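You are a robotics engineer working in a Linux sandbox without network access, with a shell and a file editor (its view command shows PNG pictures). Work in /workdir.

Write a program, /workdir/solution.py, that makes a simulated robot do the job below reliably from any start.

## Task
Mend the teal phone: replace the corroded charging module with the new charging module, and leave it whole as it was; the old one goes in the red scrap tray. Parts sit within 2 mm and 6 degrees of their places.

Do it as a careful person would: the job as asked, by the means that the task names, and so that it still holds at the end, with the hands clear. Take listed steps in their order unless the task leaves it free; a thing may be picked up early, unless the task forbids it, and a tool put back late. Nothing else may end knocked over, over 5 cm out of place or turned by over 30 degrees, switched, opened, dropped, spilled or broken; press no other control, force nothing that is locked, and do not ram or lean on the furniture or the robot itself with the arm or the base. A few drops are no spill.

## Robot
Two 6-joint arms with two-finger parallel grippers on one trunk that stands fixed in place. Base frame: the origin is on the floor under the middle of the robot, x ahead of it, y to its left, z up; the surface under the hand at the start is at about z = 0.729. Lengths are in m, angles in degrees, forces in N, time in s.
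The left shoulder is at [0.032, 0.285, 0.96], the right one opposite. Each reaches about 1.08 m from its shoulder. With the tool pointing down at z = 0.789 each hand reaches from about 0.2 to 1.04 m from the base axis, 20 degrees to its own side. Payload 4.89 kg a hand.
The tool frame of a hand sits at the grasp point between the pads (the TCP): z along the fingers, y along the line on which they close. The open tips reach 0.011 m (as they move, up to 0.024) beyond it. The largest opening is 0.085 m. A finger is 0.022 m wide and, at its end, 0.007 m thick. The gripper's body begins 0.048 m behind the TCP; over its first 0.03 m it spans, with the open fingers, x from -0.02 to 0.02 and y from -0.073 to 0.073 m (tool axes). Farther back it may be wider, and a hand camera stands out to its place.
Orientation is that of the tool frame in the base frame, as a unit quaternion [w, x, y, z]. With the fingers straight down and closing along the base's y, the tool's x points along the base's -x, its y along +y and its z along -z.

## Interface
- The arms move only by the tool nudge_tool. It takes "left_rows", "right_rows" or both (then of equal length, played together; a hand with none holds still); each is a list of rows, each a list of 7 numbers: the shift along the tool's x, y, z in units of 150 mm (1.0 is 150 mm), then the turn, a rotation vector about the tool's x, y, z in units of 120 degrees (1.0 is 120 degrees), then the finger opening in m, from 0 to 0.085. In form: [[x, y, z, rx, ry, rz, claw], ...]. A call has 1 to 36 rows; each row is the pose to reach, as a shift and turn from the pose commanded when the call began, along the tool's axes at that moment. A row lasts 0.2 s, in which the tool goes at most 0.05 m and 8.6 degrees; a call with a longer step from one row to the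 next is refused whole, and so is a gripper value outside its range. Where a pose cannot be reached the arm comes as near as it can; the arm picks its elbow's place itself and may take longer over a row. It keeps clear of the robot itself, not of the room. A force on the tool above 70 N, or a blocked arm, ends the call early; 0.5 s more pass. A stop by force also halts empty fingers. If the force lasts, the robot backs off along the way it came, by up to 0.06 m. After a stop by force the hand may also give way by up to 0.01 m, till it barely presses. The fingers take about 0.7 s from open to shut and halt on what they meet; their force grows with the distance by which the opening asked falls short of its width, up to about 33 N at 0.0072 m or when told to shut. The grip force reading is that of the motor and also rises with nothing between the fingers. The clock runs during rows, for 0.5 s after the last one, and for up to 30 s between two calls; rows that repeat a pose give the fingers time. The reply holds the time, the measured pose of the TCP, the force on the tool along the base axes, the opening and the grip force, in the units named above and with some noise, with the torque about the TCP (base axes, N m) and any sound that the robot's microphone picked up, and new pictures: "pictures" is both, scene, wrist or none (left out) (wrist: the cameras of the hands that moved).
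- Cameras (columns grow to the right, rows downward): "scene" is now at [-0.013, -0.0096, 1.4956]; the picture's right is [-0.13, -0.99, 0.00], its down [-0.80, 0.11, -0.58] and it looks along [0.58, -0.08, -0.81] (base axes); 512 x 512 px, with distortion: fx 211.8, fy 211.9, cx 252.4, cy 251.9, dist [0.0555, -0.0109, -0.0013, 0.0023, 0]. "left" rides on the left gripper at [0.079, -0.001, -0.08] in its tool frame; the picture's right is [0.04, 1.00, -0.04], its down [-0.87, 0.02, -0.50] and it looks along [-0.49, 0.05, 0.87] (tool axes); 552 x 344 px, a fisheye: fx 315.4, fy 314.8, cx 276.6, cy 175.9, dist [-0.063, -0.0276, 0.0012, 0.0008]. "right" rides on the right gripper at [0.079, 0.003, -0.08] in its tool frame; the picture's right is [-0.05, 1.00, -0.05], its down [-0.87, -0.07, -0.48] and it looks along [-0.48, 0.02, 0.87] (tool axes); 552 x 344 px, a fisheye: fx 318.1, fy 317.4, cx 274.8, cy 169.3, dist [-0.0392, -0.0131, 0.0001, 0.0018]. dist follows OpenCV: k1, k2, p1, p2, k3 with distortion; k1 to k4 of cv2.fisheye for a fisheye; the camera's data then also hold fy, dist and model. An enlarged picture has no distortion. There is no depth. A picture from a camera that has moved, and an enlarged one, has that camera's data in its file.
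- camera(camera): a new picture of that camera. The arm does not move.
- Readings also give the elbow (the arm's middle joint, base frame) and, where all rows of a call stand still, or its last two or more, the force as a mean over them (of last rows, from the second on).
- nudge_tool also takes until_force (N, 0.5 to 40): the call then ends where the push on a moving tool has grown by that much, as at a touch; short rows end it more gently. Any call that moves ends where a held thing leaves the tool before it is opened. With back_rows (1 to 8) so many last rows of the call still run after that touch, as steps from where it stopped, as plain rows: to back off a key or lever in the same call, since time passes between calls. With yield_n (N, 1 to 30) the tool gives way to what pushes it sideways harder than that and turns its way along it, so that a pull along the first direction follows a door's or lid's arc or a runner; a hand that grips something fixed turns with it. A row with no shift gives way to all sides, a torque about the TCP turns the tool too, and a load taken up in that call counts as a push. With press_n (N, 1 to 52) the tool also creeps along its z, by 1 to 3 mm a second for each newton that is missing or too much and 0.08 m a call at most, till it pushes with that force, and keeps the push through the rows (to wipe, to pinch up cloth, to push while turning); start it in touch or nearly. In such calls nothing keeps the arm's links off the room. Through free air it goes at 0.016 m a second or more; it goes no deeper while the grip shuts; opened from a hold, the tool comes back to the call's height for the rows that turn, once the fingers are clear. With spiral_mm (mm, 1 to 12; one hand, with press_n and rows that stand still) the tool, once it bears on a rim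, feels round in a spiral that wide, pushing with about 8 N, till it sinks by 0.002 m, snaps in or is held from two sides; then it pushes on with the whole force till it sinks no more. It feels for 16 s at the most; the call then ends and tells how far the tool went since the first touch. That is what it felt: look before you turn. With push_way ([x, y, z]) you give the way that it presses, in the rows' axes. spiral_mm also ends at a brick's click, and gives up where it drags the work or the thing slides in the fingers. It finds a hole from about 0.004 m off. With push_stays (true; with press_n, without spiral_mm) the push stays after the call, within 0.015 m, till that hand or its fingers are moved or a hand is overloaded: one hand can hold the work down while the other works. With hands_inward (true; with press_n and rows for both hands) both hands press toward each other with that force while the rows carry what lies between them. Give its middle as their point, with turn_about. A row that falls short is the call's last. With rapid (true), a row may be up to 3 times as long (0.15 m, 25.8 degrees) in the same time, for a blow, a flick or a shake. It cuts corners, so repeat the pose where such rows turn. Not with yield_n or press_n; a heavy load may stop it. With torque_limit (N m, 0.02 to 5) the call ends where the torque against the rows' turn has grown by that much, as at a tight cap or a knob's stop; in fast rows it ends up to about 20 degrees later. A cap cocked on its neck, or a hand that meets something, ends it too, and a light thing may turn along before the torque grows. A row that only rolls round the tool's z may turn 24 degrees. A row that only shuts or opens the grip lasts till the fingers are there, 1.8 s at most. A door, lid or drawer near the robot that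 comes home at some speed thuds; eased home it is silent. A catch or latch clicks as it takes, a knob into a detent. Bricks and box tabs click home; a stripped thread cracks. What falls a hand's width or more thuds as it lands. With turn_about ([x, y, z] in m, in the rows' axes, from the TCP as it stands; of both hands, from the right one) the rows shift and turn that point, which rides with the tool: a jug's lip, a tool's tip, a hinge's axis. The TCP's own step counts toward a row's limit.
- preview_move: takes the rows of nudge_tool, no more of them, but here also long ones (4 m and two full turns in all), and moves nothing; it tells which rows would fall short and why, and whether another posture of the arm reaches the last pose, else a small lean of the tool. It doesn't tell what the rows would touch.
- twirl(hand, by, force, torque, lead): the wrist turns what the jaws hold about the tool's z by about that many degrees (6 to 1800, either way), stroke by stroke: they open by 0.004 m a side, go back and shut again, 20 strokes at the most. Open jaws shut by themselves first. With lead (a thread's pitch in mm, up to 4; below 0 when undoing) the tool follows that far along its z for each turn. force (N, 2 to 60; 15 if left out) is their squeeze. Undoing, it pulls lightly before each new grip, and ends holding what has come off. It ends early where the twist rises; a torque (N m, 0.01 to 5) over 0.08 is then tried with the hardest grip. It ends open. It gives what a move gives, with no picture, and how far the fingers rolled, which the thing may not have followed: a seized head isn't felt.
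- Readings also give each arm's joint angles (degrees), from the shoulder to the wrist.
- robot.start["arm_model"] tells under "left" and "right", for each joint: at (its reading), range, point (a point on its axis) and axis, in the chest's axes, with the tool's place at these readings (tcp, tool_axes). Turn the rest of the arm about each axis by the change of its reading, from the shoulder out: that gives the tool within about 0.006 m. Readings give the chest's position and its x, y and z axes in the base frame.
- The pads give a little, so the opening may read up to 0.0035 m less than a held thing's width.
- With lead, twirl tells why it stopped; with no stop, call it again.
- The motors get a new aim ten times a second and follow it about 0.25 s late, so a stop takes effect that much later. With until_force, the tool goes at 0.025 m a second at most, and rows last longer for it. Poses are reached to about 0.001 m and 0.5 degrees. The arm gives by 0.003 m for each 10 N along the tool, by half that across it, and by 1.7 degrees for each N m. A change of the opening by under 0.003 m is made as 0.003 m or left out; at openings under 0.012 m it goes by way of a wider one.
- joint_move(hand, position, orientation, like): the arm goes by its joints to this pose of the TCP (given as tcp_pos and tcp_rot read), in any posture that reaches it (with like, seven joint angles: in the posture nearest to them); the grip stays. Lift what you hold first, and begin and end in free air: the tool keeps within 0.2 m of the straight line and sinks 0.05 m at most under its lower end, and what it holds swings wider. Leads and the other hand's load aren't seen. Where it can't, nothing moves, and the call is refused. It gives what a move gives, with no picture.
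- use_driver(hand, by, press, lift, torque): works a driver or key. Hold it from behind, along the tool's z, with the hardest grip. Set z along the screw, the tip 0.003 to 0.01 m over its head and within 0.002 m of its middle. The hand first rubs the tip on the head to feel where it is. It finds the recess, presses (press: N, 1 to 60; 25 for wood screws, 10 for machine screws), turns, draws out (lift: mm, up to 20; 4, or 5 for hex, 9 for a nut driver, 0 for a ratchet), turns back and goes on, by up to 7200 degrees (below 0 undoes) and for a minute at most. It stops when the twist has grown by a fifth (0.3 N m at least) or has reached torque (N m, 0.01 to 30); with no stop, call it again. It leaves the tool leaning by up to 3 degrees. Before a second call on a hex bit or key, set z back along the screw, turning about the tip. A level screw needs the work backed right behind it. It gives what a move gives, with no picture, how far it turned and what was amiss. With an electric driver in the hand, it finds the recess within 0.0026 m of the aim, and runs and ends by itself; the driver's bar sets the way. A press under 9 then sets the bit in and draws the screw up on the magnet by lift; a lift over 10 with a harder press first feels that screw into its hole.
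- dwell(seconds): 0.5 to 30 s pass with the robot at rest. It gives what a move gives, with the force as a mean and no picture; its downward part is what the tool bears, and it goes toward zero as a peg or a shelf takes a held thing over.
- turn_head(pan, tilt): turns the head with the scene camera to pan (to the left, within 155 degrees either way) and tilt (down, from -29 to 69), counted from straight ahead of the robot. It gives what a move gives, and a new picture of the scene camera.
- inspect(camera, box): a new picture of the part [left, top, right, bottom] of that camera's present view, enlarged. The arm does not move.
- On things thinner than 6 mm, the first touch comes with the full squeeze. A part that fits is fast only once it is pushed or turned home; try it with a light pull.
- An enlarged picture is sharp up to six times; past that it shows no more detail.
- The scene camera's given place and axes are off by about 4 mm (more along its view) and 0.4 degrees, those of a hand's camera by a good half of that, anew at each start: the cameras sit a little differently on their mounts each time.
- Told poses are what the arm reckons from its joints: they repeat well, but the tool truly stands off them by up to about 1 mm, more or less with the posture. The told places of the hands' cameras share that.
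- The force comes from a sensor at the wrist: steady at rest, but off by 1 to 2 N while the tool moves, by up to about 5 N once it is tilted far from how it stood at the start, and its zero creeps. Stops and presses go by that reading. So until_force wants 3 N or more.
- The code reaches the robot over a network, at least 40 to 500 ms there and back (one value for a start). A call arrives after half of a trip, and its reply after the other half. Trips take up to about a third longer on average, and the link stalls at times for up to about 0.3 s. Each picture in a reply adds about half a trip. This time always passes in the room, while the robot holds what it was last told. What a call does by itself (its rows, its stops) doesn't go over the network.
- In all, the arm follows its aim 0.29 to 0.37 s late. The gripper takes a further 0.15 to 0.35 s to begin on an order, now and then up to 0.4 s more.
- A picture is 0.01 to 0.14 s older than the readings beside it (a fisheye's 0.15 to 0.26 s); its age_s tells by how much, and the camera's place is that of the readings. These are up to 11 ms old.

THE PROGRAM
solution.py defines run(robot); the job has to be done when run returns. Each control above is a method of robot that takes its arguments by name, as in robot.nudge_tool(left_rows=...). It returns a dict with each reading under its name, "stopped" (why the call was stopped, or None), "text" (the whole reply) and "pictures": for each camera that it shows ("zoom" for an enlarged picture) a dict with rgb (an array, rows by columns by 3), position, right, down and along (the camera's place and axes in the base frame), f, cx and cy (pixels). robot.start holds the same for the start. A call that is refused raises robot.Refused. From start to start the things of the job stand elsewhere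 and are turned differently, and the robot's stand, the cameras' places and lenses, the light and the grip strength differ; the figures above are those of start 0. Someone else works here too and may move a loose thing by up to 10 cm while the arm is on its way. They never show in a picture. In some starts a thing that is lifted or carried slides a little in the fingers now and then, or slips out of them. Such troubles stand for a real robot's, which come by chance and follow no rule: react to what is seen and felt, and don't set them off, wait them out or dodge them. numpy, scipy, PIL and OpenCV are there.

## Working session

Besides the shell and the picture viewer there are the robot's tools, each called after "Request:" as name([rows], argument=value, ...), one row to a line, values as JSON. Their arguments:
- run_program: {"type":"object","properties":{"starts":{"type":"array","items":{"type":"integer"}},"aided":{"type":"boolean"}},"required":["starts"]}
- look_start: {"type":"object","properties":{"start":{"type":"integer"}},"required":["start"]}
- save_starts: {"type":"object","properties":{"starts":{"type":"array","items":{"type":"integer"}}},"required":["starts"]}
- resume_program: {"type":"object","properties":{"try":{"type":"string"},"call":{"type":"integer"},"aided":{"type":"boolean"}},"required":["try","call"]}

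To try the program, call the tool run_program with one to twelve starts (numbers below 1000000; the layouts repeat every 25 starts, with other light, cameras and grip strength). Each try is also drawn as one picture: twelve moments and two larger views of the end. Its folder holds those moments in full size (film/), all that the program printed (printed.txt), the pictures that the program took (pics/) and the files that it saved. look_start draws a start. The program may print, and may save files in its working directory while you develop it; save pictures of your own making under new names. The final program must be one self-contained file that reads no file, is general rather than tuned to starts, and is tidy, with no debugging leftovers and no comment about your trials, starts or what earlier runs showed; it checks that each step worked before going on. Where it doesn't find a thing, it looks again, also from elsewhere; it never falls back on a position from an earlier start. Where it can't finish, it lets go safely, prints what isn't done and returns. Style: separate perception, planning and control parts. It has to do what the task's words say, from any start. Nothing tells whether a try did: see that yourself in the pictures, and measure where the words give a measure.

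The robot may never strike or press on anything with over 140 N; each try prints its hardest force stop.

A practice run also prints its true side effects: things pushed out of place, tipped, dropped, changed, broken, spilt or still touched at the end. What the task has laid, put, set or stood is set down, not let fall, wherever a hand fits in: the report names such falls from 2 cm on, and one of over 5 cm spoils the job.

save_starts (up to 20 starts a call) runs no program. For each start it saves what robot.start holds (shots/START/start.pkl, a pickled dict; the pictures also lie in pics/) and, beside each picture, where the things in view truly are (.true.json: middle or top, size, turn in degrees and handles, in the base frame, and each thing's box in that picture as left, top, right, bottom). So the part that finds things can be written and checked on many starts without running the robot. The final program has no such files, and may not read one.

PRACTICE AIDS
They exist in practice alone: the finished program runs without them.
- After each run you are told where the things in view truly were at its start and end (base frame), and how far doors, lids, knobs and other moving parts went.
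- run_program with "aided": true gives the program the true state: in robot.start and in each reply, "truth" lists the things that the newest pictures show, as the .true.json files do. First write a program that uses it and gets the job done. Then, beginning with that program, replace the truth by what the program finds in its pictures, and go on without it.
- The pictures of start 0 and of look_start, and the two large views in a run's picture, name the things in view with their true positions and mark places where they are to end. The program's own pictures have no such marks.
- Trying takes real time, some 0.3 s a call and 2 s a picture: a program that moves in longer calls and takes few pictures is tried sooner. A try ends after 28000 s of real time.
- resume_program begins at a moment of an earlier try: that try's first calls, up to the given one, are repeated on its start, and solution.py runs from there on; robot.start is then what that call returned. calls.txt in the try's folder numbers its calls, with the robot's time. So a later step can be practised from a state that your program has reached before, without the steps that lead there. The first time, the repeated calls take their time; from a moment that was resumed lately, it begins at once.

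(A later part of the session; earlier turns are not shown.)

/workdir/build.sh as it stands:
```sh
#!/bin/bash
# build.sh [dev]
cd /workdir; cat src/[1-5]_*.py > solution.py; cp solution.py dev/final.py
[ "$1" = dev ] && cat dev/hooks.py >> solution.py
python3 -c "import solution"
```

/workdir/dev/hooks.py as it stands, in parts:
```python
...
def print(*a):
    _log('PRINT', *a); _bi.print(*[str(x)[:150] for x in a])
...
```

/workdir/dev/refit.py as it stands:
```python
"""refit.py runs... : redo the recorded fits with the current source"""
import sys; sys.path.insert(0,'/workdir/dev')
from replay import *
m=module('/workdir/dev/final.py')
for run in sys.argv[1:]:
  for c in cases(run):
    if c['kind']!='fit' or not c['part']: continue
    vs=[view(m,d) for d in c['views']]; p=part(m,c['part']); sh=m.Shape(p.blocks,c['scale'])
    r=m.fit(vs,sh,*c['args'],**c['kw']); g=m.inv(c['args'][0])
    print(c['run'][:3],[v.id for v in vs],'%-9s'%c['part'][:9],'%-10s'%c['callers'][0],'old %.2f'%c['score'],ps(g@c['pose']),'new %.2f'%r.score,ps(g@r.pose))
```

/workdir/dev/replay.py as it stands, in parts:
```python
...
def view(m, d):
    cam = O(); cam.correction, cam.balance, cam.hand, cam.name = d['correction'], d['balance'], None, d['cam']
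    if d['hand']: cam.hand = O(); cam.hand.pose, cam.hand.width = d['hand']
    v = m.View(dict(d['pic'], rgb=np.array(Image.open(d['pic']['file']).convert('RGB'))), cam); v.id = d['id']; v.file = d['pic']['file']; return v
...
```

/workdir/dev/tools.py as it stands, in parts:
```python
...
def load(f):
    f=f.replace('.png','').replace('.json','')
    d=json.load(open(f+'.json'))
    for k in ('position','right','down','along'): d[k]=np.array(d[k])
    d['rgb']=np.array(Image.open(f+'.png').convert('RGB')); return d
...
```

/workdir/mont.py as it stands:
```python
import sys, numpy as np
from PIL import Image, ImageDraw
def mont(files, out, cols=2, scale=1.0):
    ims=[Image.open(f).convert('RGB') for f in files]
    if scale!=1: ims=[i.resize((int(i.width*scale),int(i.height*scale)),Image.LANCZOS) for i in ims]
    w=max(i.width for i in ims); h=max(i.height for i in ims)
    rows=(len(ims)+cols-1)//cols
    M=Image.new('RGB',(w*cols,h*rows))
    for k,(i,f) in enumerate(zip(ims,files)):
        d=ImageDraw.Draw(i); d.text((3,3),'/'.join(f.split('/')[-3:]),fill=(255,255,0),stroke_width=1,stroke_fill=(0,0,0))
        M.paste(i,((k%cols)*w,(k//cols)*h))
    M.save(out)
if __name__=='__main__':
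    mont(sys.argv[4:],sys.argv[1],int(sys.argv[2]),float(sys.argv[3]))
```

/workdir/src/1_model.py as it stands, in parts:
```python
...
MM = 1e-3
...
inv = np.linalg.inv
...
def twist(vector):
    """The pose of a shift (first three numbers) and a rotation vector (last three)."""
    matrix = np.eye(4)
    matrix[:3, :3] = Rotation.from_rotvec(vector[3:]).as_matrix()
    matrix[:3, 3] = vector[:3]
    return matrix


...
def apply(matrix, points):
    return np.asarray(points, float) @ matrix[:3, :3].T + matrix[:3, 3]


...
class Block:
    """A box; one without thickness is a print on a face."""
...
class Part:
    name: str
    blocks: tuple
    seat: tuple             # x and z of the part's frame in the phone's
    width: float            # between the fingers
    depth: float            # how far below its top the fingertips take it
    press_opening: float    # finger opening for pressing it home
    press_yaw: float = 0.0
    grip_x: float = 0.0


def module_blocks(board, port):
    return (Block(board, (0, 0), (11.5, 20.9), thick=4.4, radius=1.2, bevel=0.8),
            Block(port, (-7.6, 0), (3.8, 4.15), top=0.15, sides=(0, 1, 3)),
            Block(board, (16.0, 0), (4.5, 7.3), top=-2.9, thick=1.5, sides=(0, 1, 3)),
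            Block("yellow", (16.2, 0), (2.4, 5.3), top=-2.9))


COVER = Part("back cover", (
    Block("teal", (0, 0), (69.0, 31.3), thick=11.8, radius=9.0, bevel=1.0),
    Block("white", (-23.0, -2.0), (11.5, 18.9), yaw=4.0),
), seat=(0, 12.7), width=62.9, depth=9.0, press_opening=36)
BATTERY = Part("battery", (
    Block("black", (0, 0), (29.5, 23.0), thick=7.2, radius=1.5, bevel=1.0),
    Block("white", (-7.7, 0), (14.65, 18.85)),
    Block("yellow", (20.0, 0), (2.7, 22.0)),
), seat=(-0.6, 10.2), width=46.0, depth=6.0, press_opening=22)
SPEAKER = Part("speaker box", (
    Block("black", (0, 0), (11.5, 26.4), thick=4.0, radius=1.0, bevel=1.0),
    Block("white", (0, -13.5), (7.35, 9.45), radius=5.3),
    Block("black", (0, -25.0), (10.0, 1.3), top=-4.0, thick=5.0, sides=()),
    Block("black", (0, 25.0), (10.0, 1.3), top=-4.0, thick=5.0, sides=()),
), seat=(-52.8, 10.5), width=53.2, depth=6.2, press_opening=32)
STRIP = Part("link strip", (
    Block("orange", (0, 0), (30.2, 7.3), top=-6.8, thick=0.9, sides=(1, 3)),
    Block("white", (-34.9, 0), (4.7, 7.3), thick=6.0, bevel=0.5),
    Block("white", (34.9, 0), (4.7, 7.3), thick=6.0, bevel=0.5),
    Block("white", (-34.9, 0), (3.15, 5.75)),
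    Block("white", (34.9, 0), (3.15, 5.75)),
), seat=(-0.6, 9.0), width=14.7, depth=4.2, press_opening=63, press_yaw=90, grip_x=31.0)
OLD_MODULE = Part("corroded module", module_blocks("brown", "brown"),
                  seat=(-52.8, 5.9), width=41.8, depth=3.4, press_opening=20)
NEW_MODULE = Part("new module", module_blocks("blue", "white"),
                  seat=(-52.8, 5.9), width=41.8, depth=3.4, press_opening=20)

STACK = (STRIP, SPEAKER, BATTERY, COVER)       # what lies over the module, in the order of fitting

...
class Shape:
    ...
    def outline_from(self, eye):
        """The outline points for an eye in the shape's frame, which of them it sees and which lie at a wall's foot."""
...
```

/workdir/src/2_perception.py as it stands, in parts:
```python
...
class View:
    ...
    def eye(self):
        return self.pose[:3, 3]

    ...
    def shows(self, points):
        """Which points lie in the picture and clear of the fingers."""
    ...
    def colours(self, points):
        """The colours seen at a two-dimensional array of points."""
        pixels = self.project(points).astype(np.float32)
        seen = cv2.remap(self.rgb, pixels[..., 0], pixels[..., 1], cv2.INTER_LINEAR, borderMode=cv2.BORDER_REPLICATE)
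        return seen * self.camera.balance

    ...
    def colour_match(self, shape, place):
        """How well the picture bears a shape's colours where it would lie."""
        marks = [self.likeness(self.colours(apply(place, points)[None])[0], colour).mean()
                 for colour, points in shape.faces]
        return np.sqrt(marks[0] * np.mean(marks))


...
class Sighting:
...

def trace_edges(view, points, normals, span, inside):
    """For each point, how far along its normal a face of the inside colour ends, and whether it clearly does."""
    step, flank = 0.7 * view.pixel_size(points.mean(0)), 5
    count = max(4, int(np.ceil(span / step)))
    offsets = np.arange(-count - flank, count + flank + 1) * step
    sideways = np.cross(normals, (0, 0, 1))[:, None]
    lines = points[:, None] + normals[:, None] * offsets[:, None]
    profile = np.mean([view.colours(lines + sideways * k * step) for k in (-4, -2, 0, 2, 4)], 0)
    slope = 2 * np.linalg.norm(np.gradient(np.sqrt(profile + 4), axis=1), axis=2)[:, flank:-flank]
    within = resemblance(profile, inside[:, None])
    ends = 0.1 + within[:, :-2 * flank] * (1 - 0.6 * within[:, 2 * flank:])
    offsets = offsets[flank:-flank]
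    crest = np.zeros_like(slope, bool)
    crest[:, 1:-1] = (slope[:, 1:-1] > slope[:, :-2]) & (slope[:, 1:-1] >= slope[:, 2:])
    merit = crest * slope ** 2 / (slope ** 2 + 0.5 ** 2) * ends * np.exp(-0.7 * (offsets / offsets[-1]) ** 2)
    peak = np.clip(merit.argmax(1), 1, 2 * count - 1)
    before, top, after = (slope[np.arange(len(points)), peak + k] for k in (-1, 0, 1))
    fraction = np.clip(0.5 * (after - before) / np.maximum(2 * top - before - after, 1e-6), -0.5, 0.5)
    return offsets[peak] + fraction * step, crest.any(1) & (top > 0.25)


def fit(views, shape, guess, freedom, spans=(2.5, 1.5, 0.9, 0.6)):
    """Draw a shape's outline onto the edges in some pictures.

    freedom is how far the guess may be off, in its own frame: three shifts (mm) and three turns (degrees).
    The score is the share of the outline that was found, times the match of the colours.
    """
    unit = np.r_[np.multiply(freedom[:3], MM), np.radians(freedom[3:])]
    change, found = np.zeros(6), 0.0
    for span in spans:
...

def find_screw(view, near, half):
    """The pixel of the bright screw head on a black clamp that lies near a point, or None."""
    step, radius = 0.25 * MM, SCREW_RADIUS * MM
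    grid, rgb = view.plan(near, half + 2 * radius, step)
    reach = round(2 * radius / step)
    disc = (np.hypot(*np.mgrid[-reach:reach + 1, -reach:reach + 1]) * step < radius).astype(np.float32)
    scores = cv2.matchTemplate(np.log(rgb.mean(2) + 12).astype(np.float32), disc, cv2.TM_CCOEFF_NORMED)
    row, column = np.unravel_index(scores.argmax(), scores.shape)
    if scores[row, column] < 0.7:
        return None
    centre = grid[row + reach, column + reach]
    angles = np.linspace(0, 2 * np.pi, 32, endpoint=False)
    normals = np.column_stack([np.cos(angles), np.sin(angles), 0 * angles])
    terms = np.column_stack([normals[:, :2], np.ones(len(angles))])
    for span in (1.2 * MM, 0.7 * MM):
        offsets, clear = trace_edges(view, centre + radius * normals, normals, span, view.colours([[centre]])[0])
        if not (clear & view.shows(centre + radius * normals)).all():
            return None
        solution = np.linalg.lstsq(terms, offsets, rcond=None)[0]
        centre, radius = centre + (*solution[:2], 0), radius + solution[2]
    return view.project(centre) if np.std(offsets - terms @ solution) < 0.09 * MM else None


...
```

```bash
cd /workdir && python3 - <<'EOF'
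p='src/1_model.py'; s=open(p).read()
a=s.index('def module_blocks'); b=s.index('STACK = (')
s=s[:a]+'''def module_blocks(board, port):
    return (Block(board, (0, 0), (11.5, 20.9), thick=4.4, radius=1.2, bevel=0.65),
            Block(port, (-7.5, 0), (3.8, 4.15), top=0.15, sides=(0, 1, 3)),
            Block(board, (16.3, 0), (4.5, 7.25), top=-2.65, thick=1.75, sides=(0, 1, 3)),
            Block("yellow", (16.45, 0), (2.45, 5.3), top=-2.65))


COVER = Part("back cover", (
    Block("teal", (0, 0), (69.0, 31.4), thick=12.2, radius=7.7, bevel=1.0),
    Block("white", (-23.0, -2.1), (11.65, 18.95), yaw=4.0),
), seat=(0, 12.7), width=62.9, depth=9.0)
BATTERY = Part("battery", (
    Block("black", (0, 0), (29.25, 23.0), thick=7.6, radius=1.5, bevel=1.15),
    Block("white", (-7.3, 0), (14.75, 18.9)),
    Block("yellow", (20.35, 0), (2.75, 22.05)),
), seat=(-0.9, 10.2), width=46.0, depth=6.0)
SPEAKER = Part("speaker box", (
    Block("black", (0, 0), (11.2, 26.5), thick=4.4, radius=1.0, bevel=1.05),
    Block("white", (0, -13.6), (7.4, 9.5), radius=5.4),
    Block("black", (0, -25.0), (10.0, 1.3), top=-4.4, thick=4.8, sides=()),
    Block("black", (0, 25.0), (10.0, 1.3), top=-4.4, thick=4.8, sides=()),
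), seat=(-52.8, 10.5), width=53.2, depth=6.2)
STRIP = Part("link strip", (
    Block("orange", (0, 0), (30.2, 7.3), top=-6.55, thick=0.9, sides=(1, 3)),
    Block("white", (-34.85, 0), (4.75, 7.35), thick=5.8, bevel=0.5),
    Block("white", (34.85, 0), (4.75, 7.35), thick=5.8, bevel=0.5),
    Block("white", (-34.85, 0), (3.2, 5.8)),
    Block("white", (34.85, 0), (3.2, 5.8)),
), seat=(-0.9, 9.0), width=14.7, depth=4.2, grip_x=31.0, press_opening=63, press_yaw=90)
OLD_MODULE = Part("corroded module", module_blocks("brown", "brown"), seat=(-52.8, 5.9), width=41.8, depth=3.4)
NEW_MODULE = Part("new module", module_blocks("blue", "white"), seat=(-52.8, 5.9), width=41.8, depth=3.4)

'''+s[b:]
s=s.replace('''    press_opening: float    # finger opening for pressing it home
    press_yaw: float = 0.0
    grip_x: float = 0.0
''','''    grip_x: float = 0.0
    press_opening: float = 0.0      # of the fingers, for pressing it home
    press_yaw: float = 0.0
''')
open(p,'w').write(s)
p='src/2_perception.py'; s=open(p).read()
a=s.index('def fit('); b=s.index('def find_screw')
s=s[:a]+'''def sight_planes(view, shape, place, span, sunk):
    """Outline points of a shape, each with the plane through the eye and the edge seen near it.

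    Also returns how many points were looked for. The wall feet of a sunk shape are taken to be hidden.
    """
    local, seen, foot = shape.outline_from(apply(inv(place), view.eye))
    usable = seen & view.shows(apply(place, local)) & ~(foot & sunk)
    if not usable.any():
        return np.zeros((0, 3)), np.zeros((0, 4)), 0
    faces = np.array([np.median(view.colours(apply(place, face)[None])[0], 0) for _, face in shape.faces])
    walls = view.colours(apply(place, local + np.outer(0.4 * shape.thick, (0, 0, 1)))[None])[0]
    inside = np.where(foot[:, None], walls, faces[shape.owners])[usable]
    points, normals = apply(place, local[usable]), shape.normals[usable] @ place[:3, :3].T
    along = np.cross(normals, place[:3, 2])
    offsets, clear = trace_edges(view, points, normals, along, span, inside)
    planes = np.cross(points + normals * offsets[:, None] - view.eye, along)[clear]
    planes /= np.linalg.norm(planes, axis=1, keepdims=True)
    return local[usable][clear], np.column_stack([planes, planes @ view.eye]), usable.sum()


def fit(views, shape, guess, freedom, sunk=False, spans=(2.5, 1.5, 0.9, 0.6)):
    """Draw a shape's outline onto the edges in some pictures.

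    freedom is how far the guess may be off, in its own frame: three shifts (mm) and three turns (degrees).
    The score is the share of the outline that was found, times the match of the colours.
    """
    unit = np.r_[np.multiply(freedom[:3], MM), np.radians(freedom[3:])]
    change, place = np.zeros(6), guess
    for span in spans:
        anchors, planes, sought = zip(*(sight_planes(view, shape, place, span * MM, sunk) for view in views))
        anchors, planes = np.vstack(anchors), np.vstack(planes)
        if len(anchors) < 15:
            return Sighting(guess, 0.0)
        for _ in range(7):
            miss = ((apply(place, anchors) * planes[:, :3]).sum(1) - planes[:, 3]) / MM
            across = planes[:, :3] @ place[:3, :3]
            slopes = np.column_stack([across, np.cross(anchors, across)]) * unit / MM
            weighted = slopes.T / (1 + (miss / (0.3 * span)) ** 2) / (0.5 * span) ** 2
            change = change - np.linalg.solve(weighted @ slopes + np.eye(6), weighted @ miss + change)
            place = guess @ twist(change * unit)
    found = np.sum(np.abs(miss) < 0.35) / sum(sought)
    return Sighting(place, found * np.sqrt(max(view.colour_match(shape, place) for view in views)))


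'''+s[b:]
s=s.replace('''def trace_edges(view, points, normals, span, inside):''','''def trace_edges(view, points, normals, along, span, inside):''')
s=s.replace('''    sideways = np.cross(normals, (0, 0, 1))[:, None]
    lines = points[:, None] + normals[:, None] * offsets[:, None]
    profile = np.mean([view.colours(lines + sideways * k * step) for k in (-4, -2, 0, 2, 4)], 0)
''','''    lines = points[:, None] + normals[:, None] * offsets[:, None]
    profile = np.mean([view.colours(lines + along[:, None] * k * step) for k in (-4, -2, 0, 2, 4)], 0)
''')
s=s.replace('''        offsets, clear = trace_edges(view, centre + radius * normals, normals, span, view.colours([[centre]])[0])
        if not (clear & view.shows(centre + radius * normals)).all():
''','''        rim = centre + radius * normals
        offsets, clear = trace_edges(view, rim, normals, np.cross(normals, (0, 0, 1)), span, view.colours([[centre]])[0])
        if not (clear & view.shows(rim)).all():
''')
open(p,'w').write(s)
EOF
./build.sh dev; python3 dev/refit.py runs/013_start0 | head -40 | cut -c1-150;  python3 dev/refit.py runs/015_start0 | sed -n 10,22p | cut -c1-150
```

```text
013 [8] back cove confirm    old 0.92 (  0.1  -0.1  -0.3 |  0.0  0.1  0.1) new 0.98 (  0.0  -0.1  -0.1 | -0.0  0.2  0.0)
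013 [9] back cove check_grip old 0.81 ( -0.0  -0.1  -0.6 | -0.1  0.5  0.0) new 0.97 ( -0.1  -0.1  -0.1 | -0.1  0.4 -0.0)
013 [10] battery   confirm    old 0.83 (  0.3   0.1  -0.1 | -0.0 -0.2  0.0) new 0.92 ( -0.2   0.1   0.2 | -0.0  0.1  0.0)
013 [11] battery   check_grip old 0.80 (  0.0  -0.0  -0.1 | -0.0 -0.4 -0.0) new 0.94 ( -0.7  -0.0   0.4 |  0.0  0.0  0.0)
013 [12] speaker b confirm    old 0.82 ( -0.2   0.1  -0.2 |  1.2  0.1 -0.0) new 0.98 (  0.1   0.2  -0.1 |  0.1 -0.3  0.0)
013 [13] speaker b check_grip old 0.83 (  0.7  -0.3  -0.8 | -0.5  2.0  0.3) new 0.98 (  0.7  -0.3  -0.2 | -0.7 -0.1  0.2)
013 [14] link stri confirm    old 0.95 ( -0.4  -0.1  -0.0 | -0.1  0.0 -0.0) new 0.97 ( -0.5  -0.1  -0.0 | -0.0 -0.1  0.0)
013 [15] link stri check_grip old 0.98 (  0.2   0.3   0.3 |  0.1  1.3 -0.1) new 0.98 (  0.1   0.3   0.4 |  0.1  1.1 -0.0)
013 [16] corroded  confirm    old 0.80 (  0.5  -0.0  -0.1 | -0.0 -0.2  0.0) new 0.98 ( -0.0  -0.0   0.0 | -0.0 -0.2  0.0)
013 [17] corroded  confirm    old 0.66 ( -0.8   0.5  -0.2 |  0.0 -0.2  0.0) new 0.94 ( -0.7   0.5  -0.0 |  0.0 -0.1  0.0)
013 [18] corroded  check_grip old 0.92 (  1.9  -0.2  -1.3 | -0.0 -3.0  0.1) new 0.94 (  1.8  -0.2  -0.8 | -0.1 -1.0  0.1)
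013 [20] corroded  confirm    old 0.61 ( -1.7   0.1  -0.1 | -0.2 -0.1  0.0) new 0.87 ( -1.5   0.1  -0.1 | -0.1 -0.3  0.0)
013 [22] new modul seek       old 0.80 ( -5.3   2.0  12.4 |  2.5 -3.3  1.0) new 0.97 ( -5.9   2.6  14.5 |  2.0  0.2 -0.1)
013 [22] new modul seek       old 0.90 ( -1.9   0.5   3.2 |  2.4 -3.0  1.1) new 0.97 ( -1.6   0.5   3.2 |  2.0  0.2 -0.1)
013 [22] new modul seek       old 0.88 (  3.0  -1.6  -8.2 |  2.5 -3.4  1.7) new 0.97 (  4.0  -1.9  -9.5 |  2.0  0.3 -0.1)
013 [22] new modul seek       old 0.88 (  6.5  -4.1 -17.6 |  2.6 -3.6  2.0) new 0.54 (  1.0  -1.5  -3.3 | -0.4  4.6 11.2)
013 [22, 23] new modul seek       old 0.85 ( -0.2  -0.1   0.1 | -0.2 -1.7 -0.5) new 0.92 (  0.1  -0.0   1.3 | -0.4  3.7 -0.8)
013 [24] new modul check_grip old 0.85 (  1.4   0.2  -1.2 |  0.2  1.4 -0.1) new 0.94 (  1.7   0.2  -0.6 |  0.1  4.4 -0.2)
013 [25] new modul confirm    old 0.81 ( -0.3  -0.2   0.3 | -0.3 -0.3  0.0) new 0.96 ( -0.7  -0.2   0.6 | -0.2 -0.1 -0.2)
013 [26] link stri confirm    old 0.95 ( -0.3  -0.1   0.2 | -0.2 -0.1 -0.1) new 0.98 ( -0.3  -0.1   0.2 | -0.2 -0.2 -0.0)
013 [27] link stri check_grip old 0.87 ( -0.0   0.4   1.3 |  0.7  1.3  0.0) new 0.88 (  0.0   0.4   1.1 |  0.7  0.9  0.0)
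013 [28] link stri confirm    old 0.96 ( -0.5   0.2  -0.0 | -0.0  0.2  0.0) new 0.96 ( -0.5   0.2  -0.0 | -0.0  0.0  0.1)
013 [29] speaker b confirm    old 0.88 ( -0.5   0.4  -0.1 |  0.5  0.2 -0.1) new 0.96 ( -0.2   0.5   0.2 | -0.3 -0.2 -0.1)
013 [30] speaker b check_grip old 0.84 (  0.8  -0.4  -0.8 | -0.6  1.7  0.2) new 0.95 (  0.7  -0.3  -0.4 | -0.6 -1.4 -0.0)
013 [31] speaker b confirm    old 0.69 ( -1.5  -0.4  -0.3 |  2.4  0.1  0.1) new 0.85 ( -1.2  -0.3  -0.3 |  0.9 -0.1  0.1)
013 [32] speaker b confirm    old 0.72 (  0.6   0.1  -0.2 | -0.1  0.1  0.0) new 0.98 (  0.9   0.2  -0.2 | -1.5 -0.2  0.0)
013 [33] speaker b check_grip old 0.84 (  0.5   0.0  -1.2 | -0.5  2.3  0.3) new 0.97 (  0.4   0.1  -0.6 | -0.5 -0.5  0.2)
013 [34] speaker b confirm    old 0.85 ( -0.3   0.1  -0.2 |  1.4  0.2 -0.0) new 0.95 ( -0.1   0.1  -0.0 |  0.5 -0.3  0.0)
013 [35] battery   confirm    old 0.83 ( -0.3  -0.6  -0.1 |  0.1 -0.1  0.1) new 0.95 ( -0.9  -0.6   0.1 |  0.1  0.0  0.1)
013 [36] battery   check_grip old 0.77 (  0.3  -0.5  -0.2 |  0.3 -0.4  0.2) new 0.90 ( -0.3  -0.5   0.2 |  0.2 -0.0  0.2)
013 [37] battery   confirm    old 0.84 ( -0.5   0.5  -0.1 | -0.1 -0.1  0.1) new 0.91 ( -1.1   0.5   0.2 | -0.2  0.1  0.0)
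013 [38] back cove confirm    old 0.93 ( -0.2   0.2   0.2 |  0.1  0.1 -0.0) new 0.92 ( -0.1   0.2   0.4 |  0.1 -0.1 -0.1)
013 [39] back cove check_grip old 0.80 (  0.5   0.2  -0.1 | -0.0  0.3  0.0) new 0.96 (  0.4   0.2   0.4 | -0.0  0.3 -0.0)
013 [40] back cove confirm    old 0.88 ( -0.1   0.0  -0.0 |  0.3  0.1  0.0) new 0.96 ( -0.3   0.0   0.3 |  0.2  0.4 -0.1)
013 [41] back cove confirm    old 0.89 (  0.0   0.1  -0.4 | -0.1  0.0  0.1) new 0.98 (  0.1   0.2  -0.5 | -0.1  0.1  0.1)
013 [42] back cove check_grip old 0.80 (  0.6   0.1  -0.7 | -0.1  0.3  0.0) new 0.97 (  0.5   0.1  -0.2 | -0.1  0.3 -0.0)
013 [43] back cove confirm    old 0.89 ( -0.4  -0.1   0.0 |  0.0 -0.0  0.0) new 0.92 ( -0.5  -0.1   0.3 |  0.0  0.1 -0.1)
013 [44] back cove confirm    old 0.95 (  0.1  -0.3  -0.4 |  0.0 -0.1  0.1) new 0.98 (  0.2  -0.3  -0.5 | -0.0 -0.0  0.0)
013 [45] back cove check_grip old 0.81 (  0.3   0.5  -1.1 | -0.1  0.4  0.1) new 0.96 (  0.3   0.6  -0.6 | -0.1  0.3  0.0)
013 [46] back cove confirm    old 0.75 (  0.2  -0.4   0.3 |  0.0  0.1 -0.0) new 0.80 (  0.1  -0.4   0.7 |  0.0  0.2 -0.2)
015 [17] corroded  confirm    old 0.00 (  0.0  -0.0   0.0 | -0.0  0.0  0.0) new 0.00 (  0.0  -0.0   0.0 | -0.0  0.0  0.0)
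015 [18] corroded  seek       old 0.85 ( -1.0   0.0   0.1 | -0.3 -5.2 -1.8) new 0.91 ( -0.4   0.0   0.0 |  0.2  0.4 -0.0)
015 [18] corroded  seek       old 0.86 (  2.4   1.4 -10.2 | -0.2 -5.4 -2.2) new 0.90 (  3.5   1.5 -11.3 |  0.3  0.4 -0.0)
015 [18] corroded  seek       old 0.85 (  7.7   3.0 -22.3 | -0.3 -5.3 -2.5) new 0.67 (  6.9   1.2 -16.8 |  3.0  5.1  6.8)
015 [18] corroded  seek       old 0.59 (  5.5   1.7 -14.2 | -1.0  4.2 -1.2) new 0.45 (  1.5  -0.7  -2.8 |  1.2  9.8  1.6)
015 [18, 19] corroded  seek       old 0.84 (  1.1   0.6  -2.6 |  0.6  1.3  2.1) new 0.93 (  1.1   0.5  -1.7 |  0.5  5.0  1.8)
015 [20] corroded  check_grip old 0.90 (  1.4  -0.0  -0.8 | -0.0  0.7  0.1) new 0.95 (  1.5  -0.0  -0.3 | -0.1  3.1  0.0)
015 [22] new modul seek       old 0.81 ( -5.8   3.1  13.1 | -2.5 -3.3  1.0) new 0.96 ( -6.1   3.6  14.8 | -3.1  0.1 -0.3)
015 [22] new modul seek       old 0.88 ( -2.1   0.3   4.1 |  2.5 -3.4  1.3) new 0.96 ( -1.4   0.2   3.4 |  1.9  0.1 -0.2)
015 [22] new modul seek       old 0.88 (  2.3  -1.8  -7.7 |  2.5 -3.7  1.7) new 0.96 (  3.5  -2.2  -9.3 |  1.9  0.2 -0.2)
015 [22] new modul seek       old 0.88 (  6.5  -4.3 -17.2 |  2.6 -3.8  2.1) new 0.52 (  2.5  -2.8  -8.7 |  1.6 -2.4  7.5)
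015 [22, 23] new modul seek       old 0.80 (  0.1   0.3   0.1 | -0.5  1.3 -1.0) new 0.92 (  0.3   0.3   0.3 | -0.6  3.9 -1.6)
015 [24] new modul _around    old 0.97 (  0.9  -0.1  -0.2 | -0.2 -0.0  0.0) new 0.92 (  0.6  -0.1  -0.2 | -0.1 -0.0  0.0)
```

```bash
cd /workdir && python3 -c "
import pickle
st,c=pickle.load(open('runs/013_start0/calls.pkl','rb'))
print(st['arm_model']['right'])
print(c[231][2]['text'])"; python3 mont.py /tmp/o.png 5 0.7 shots/{0,1,2,3,4,5,6,7,8,9}/pics/000_scene.png
```

```text
{'at': [5.5, 15.64, 0.0, 83.1, 98.75, 89.98, 5.5], 'range': [[-170.0, 170.0], [-95.0, 112.0], [0.0, 0.0], [2.0, 164.0], [-66.0, 273.0], [-170.0, 170.0], [-175.0, 175.0]], 'point': [[0.06, -0.42, 0.0], [0.0468, -0.2826, 0.0], [0.0468, -0.2826, 0.0], [0.1734, -0.402, 0.4093], [0.559, -0.3649, 0.3497], [0.5469, -0.2385, 0.3497], [0.6464, -0.2288, 0.2498]], 'axis': [[0.0, 0.0, 1.0], [-0.0959, 0.9954, 0.0], [0.0, 0.0, 0.0], [-0.0959, 0.9954, 0.0], [0.0959, -0.9954, 0.0], [-0.9954, -0.0959, -0.0002], [0.0002, 0.0003, -1.0]], 'slides': [False, False, False, False, False, False, False], 'tcp': [0.6464, -0.2288, 0.1077], 'tool_axes': [[-1.0, -0.0001, -0.0002], [-0.0001, 1.0, 0.0003], [0.0002, 0.0003, -1.0]]}
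time: 405.7
left_tcp_pos: [0.4196, 0.4598, 1.0798]
left_tcp_rot: [0.0, 0.0, 1.0, 0.0]
left_wrist_force: [0.1, -0.6, -0.4]
left_ft_torque: [0.09, 0.02, -0.01]
left_gripper_width: 0.0851
left_grasp_force: 0.1
left_joint angles: [-28.1, -21.3, 0.0, 116.3, 95.0, 90.0, -28.1]
left_elbow: [-0.073, 0.3409, 1.3559]
right_tcp_pos: [0.6105, 0.0388, 0.7942]
right_tcp_rot: [0.0, 0.153, 0.988, 0.0]
right_wrist_force: [0.1, -0.9, -0.5]
right_ft_torque: [0.15, 0.03, 0.01]
right_gripper_width: 0.0333
right_grasp_force: 0.0
right_joint angles: [29.1, 43.0, 0.0, 83.7, 126.8, 90.0, 46.7]
right_elbow: [0.3101, -0.273, 1.2709]
right joints allow a turn about the tool's z of: [120.0, -220.0]
chest position: [-0.0, 0.0001, 0.9599]
chest axes: [[1.0, 0.0, 0.0], [0.0, 1.0, 0.0], [0.0, 0.0, 1.0]]
head pan, tilt: [-1.8, 49.4]
stopped in row 6 (right hand): the held thing left the tool; the commanded pose is now the measured one
```

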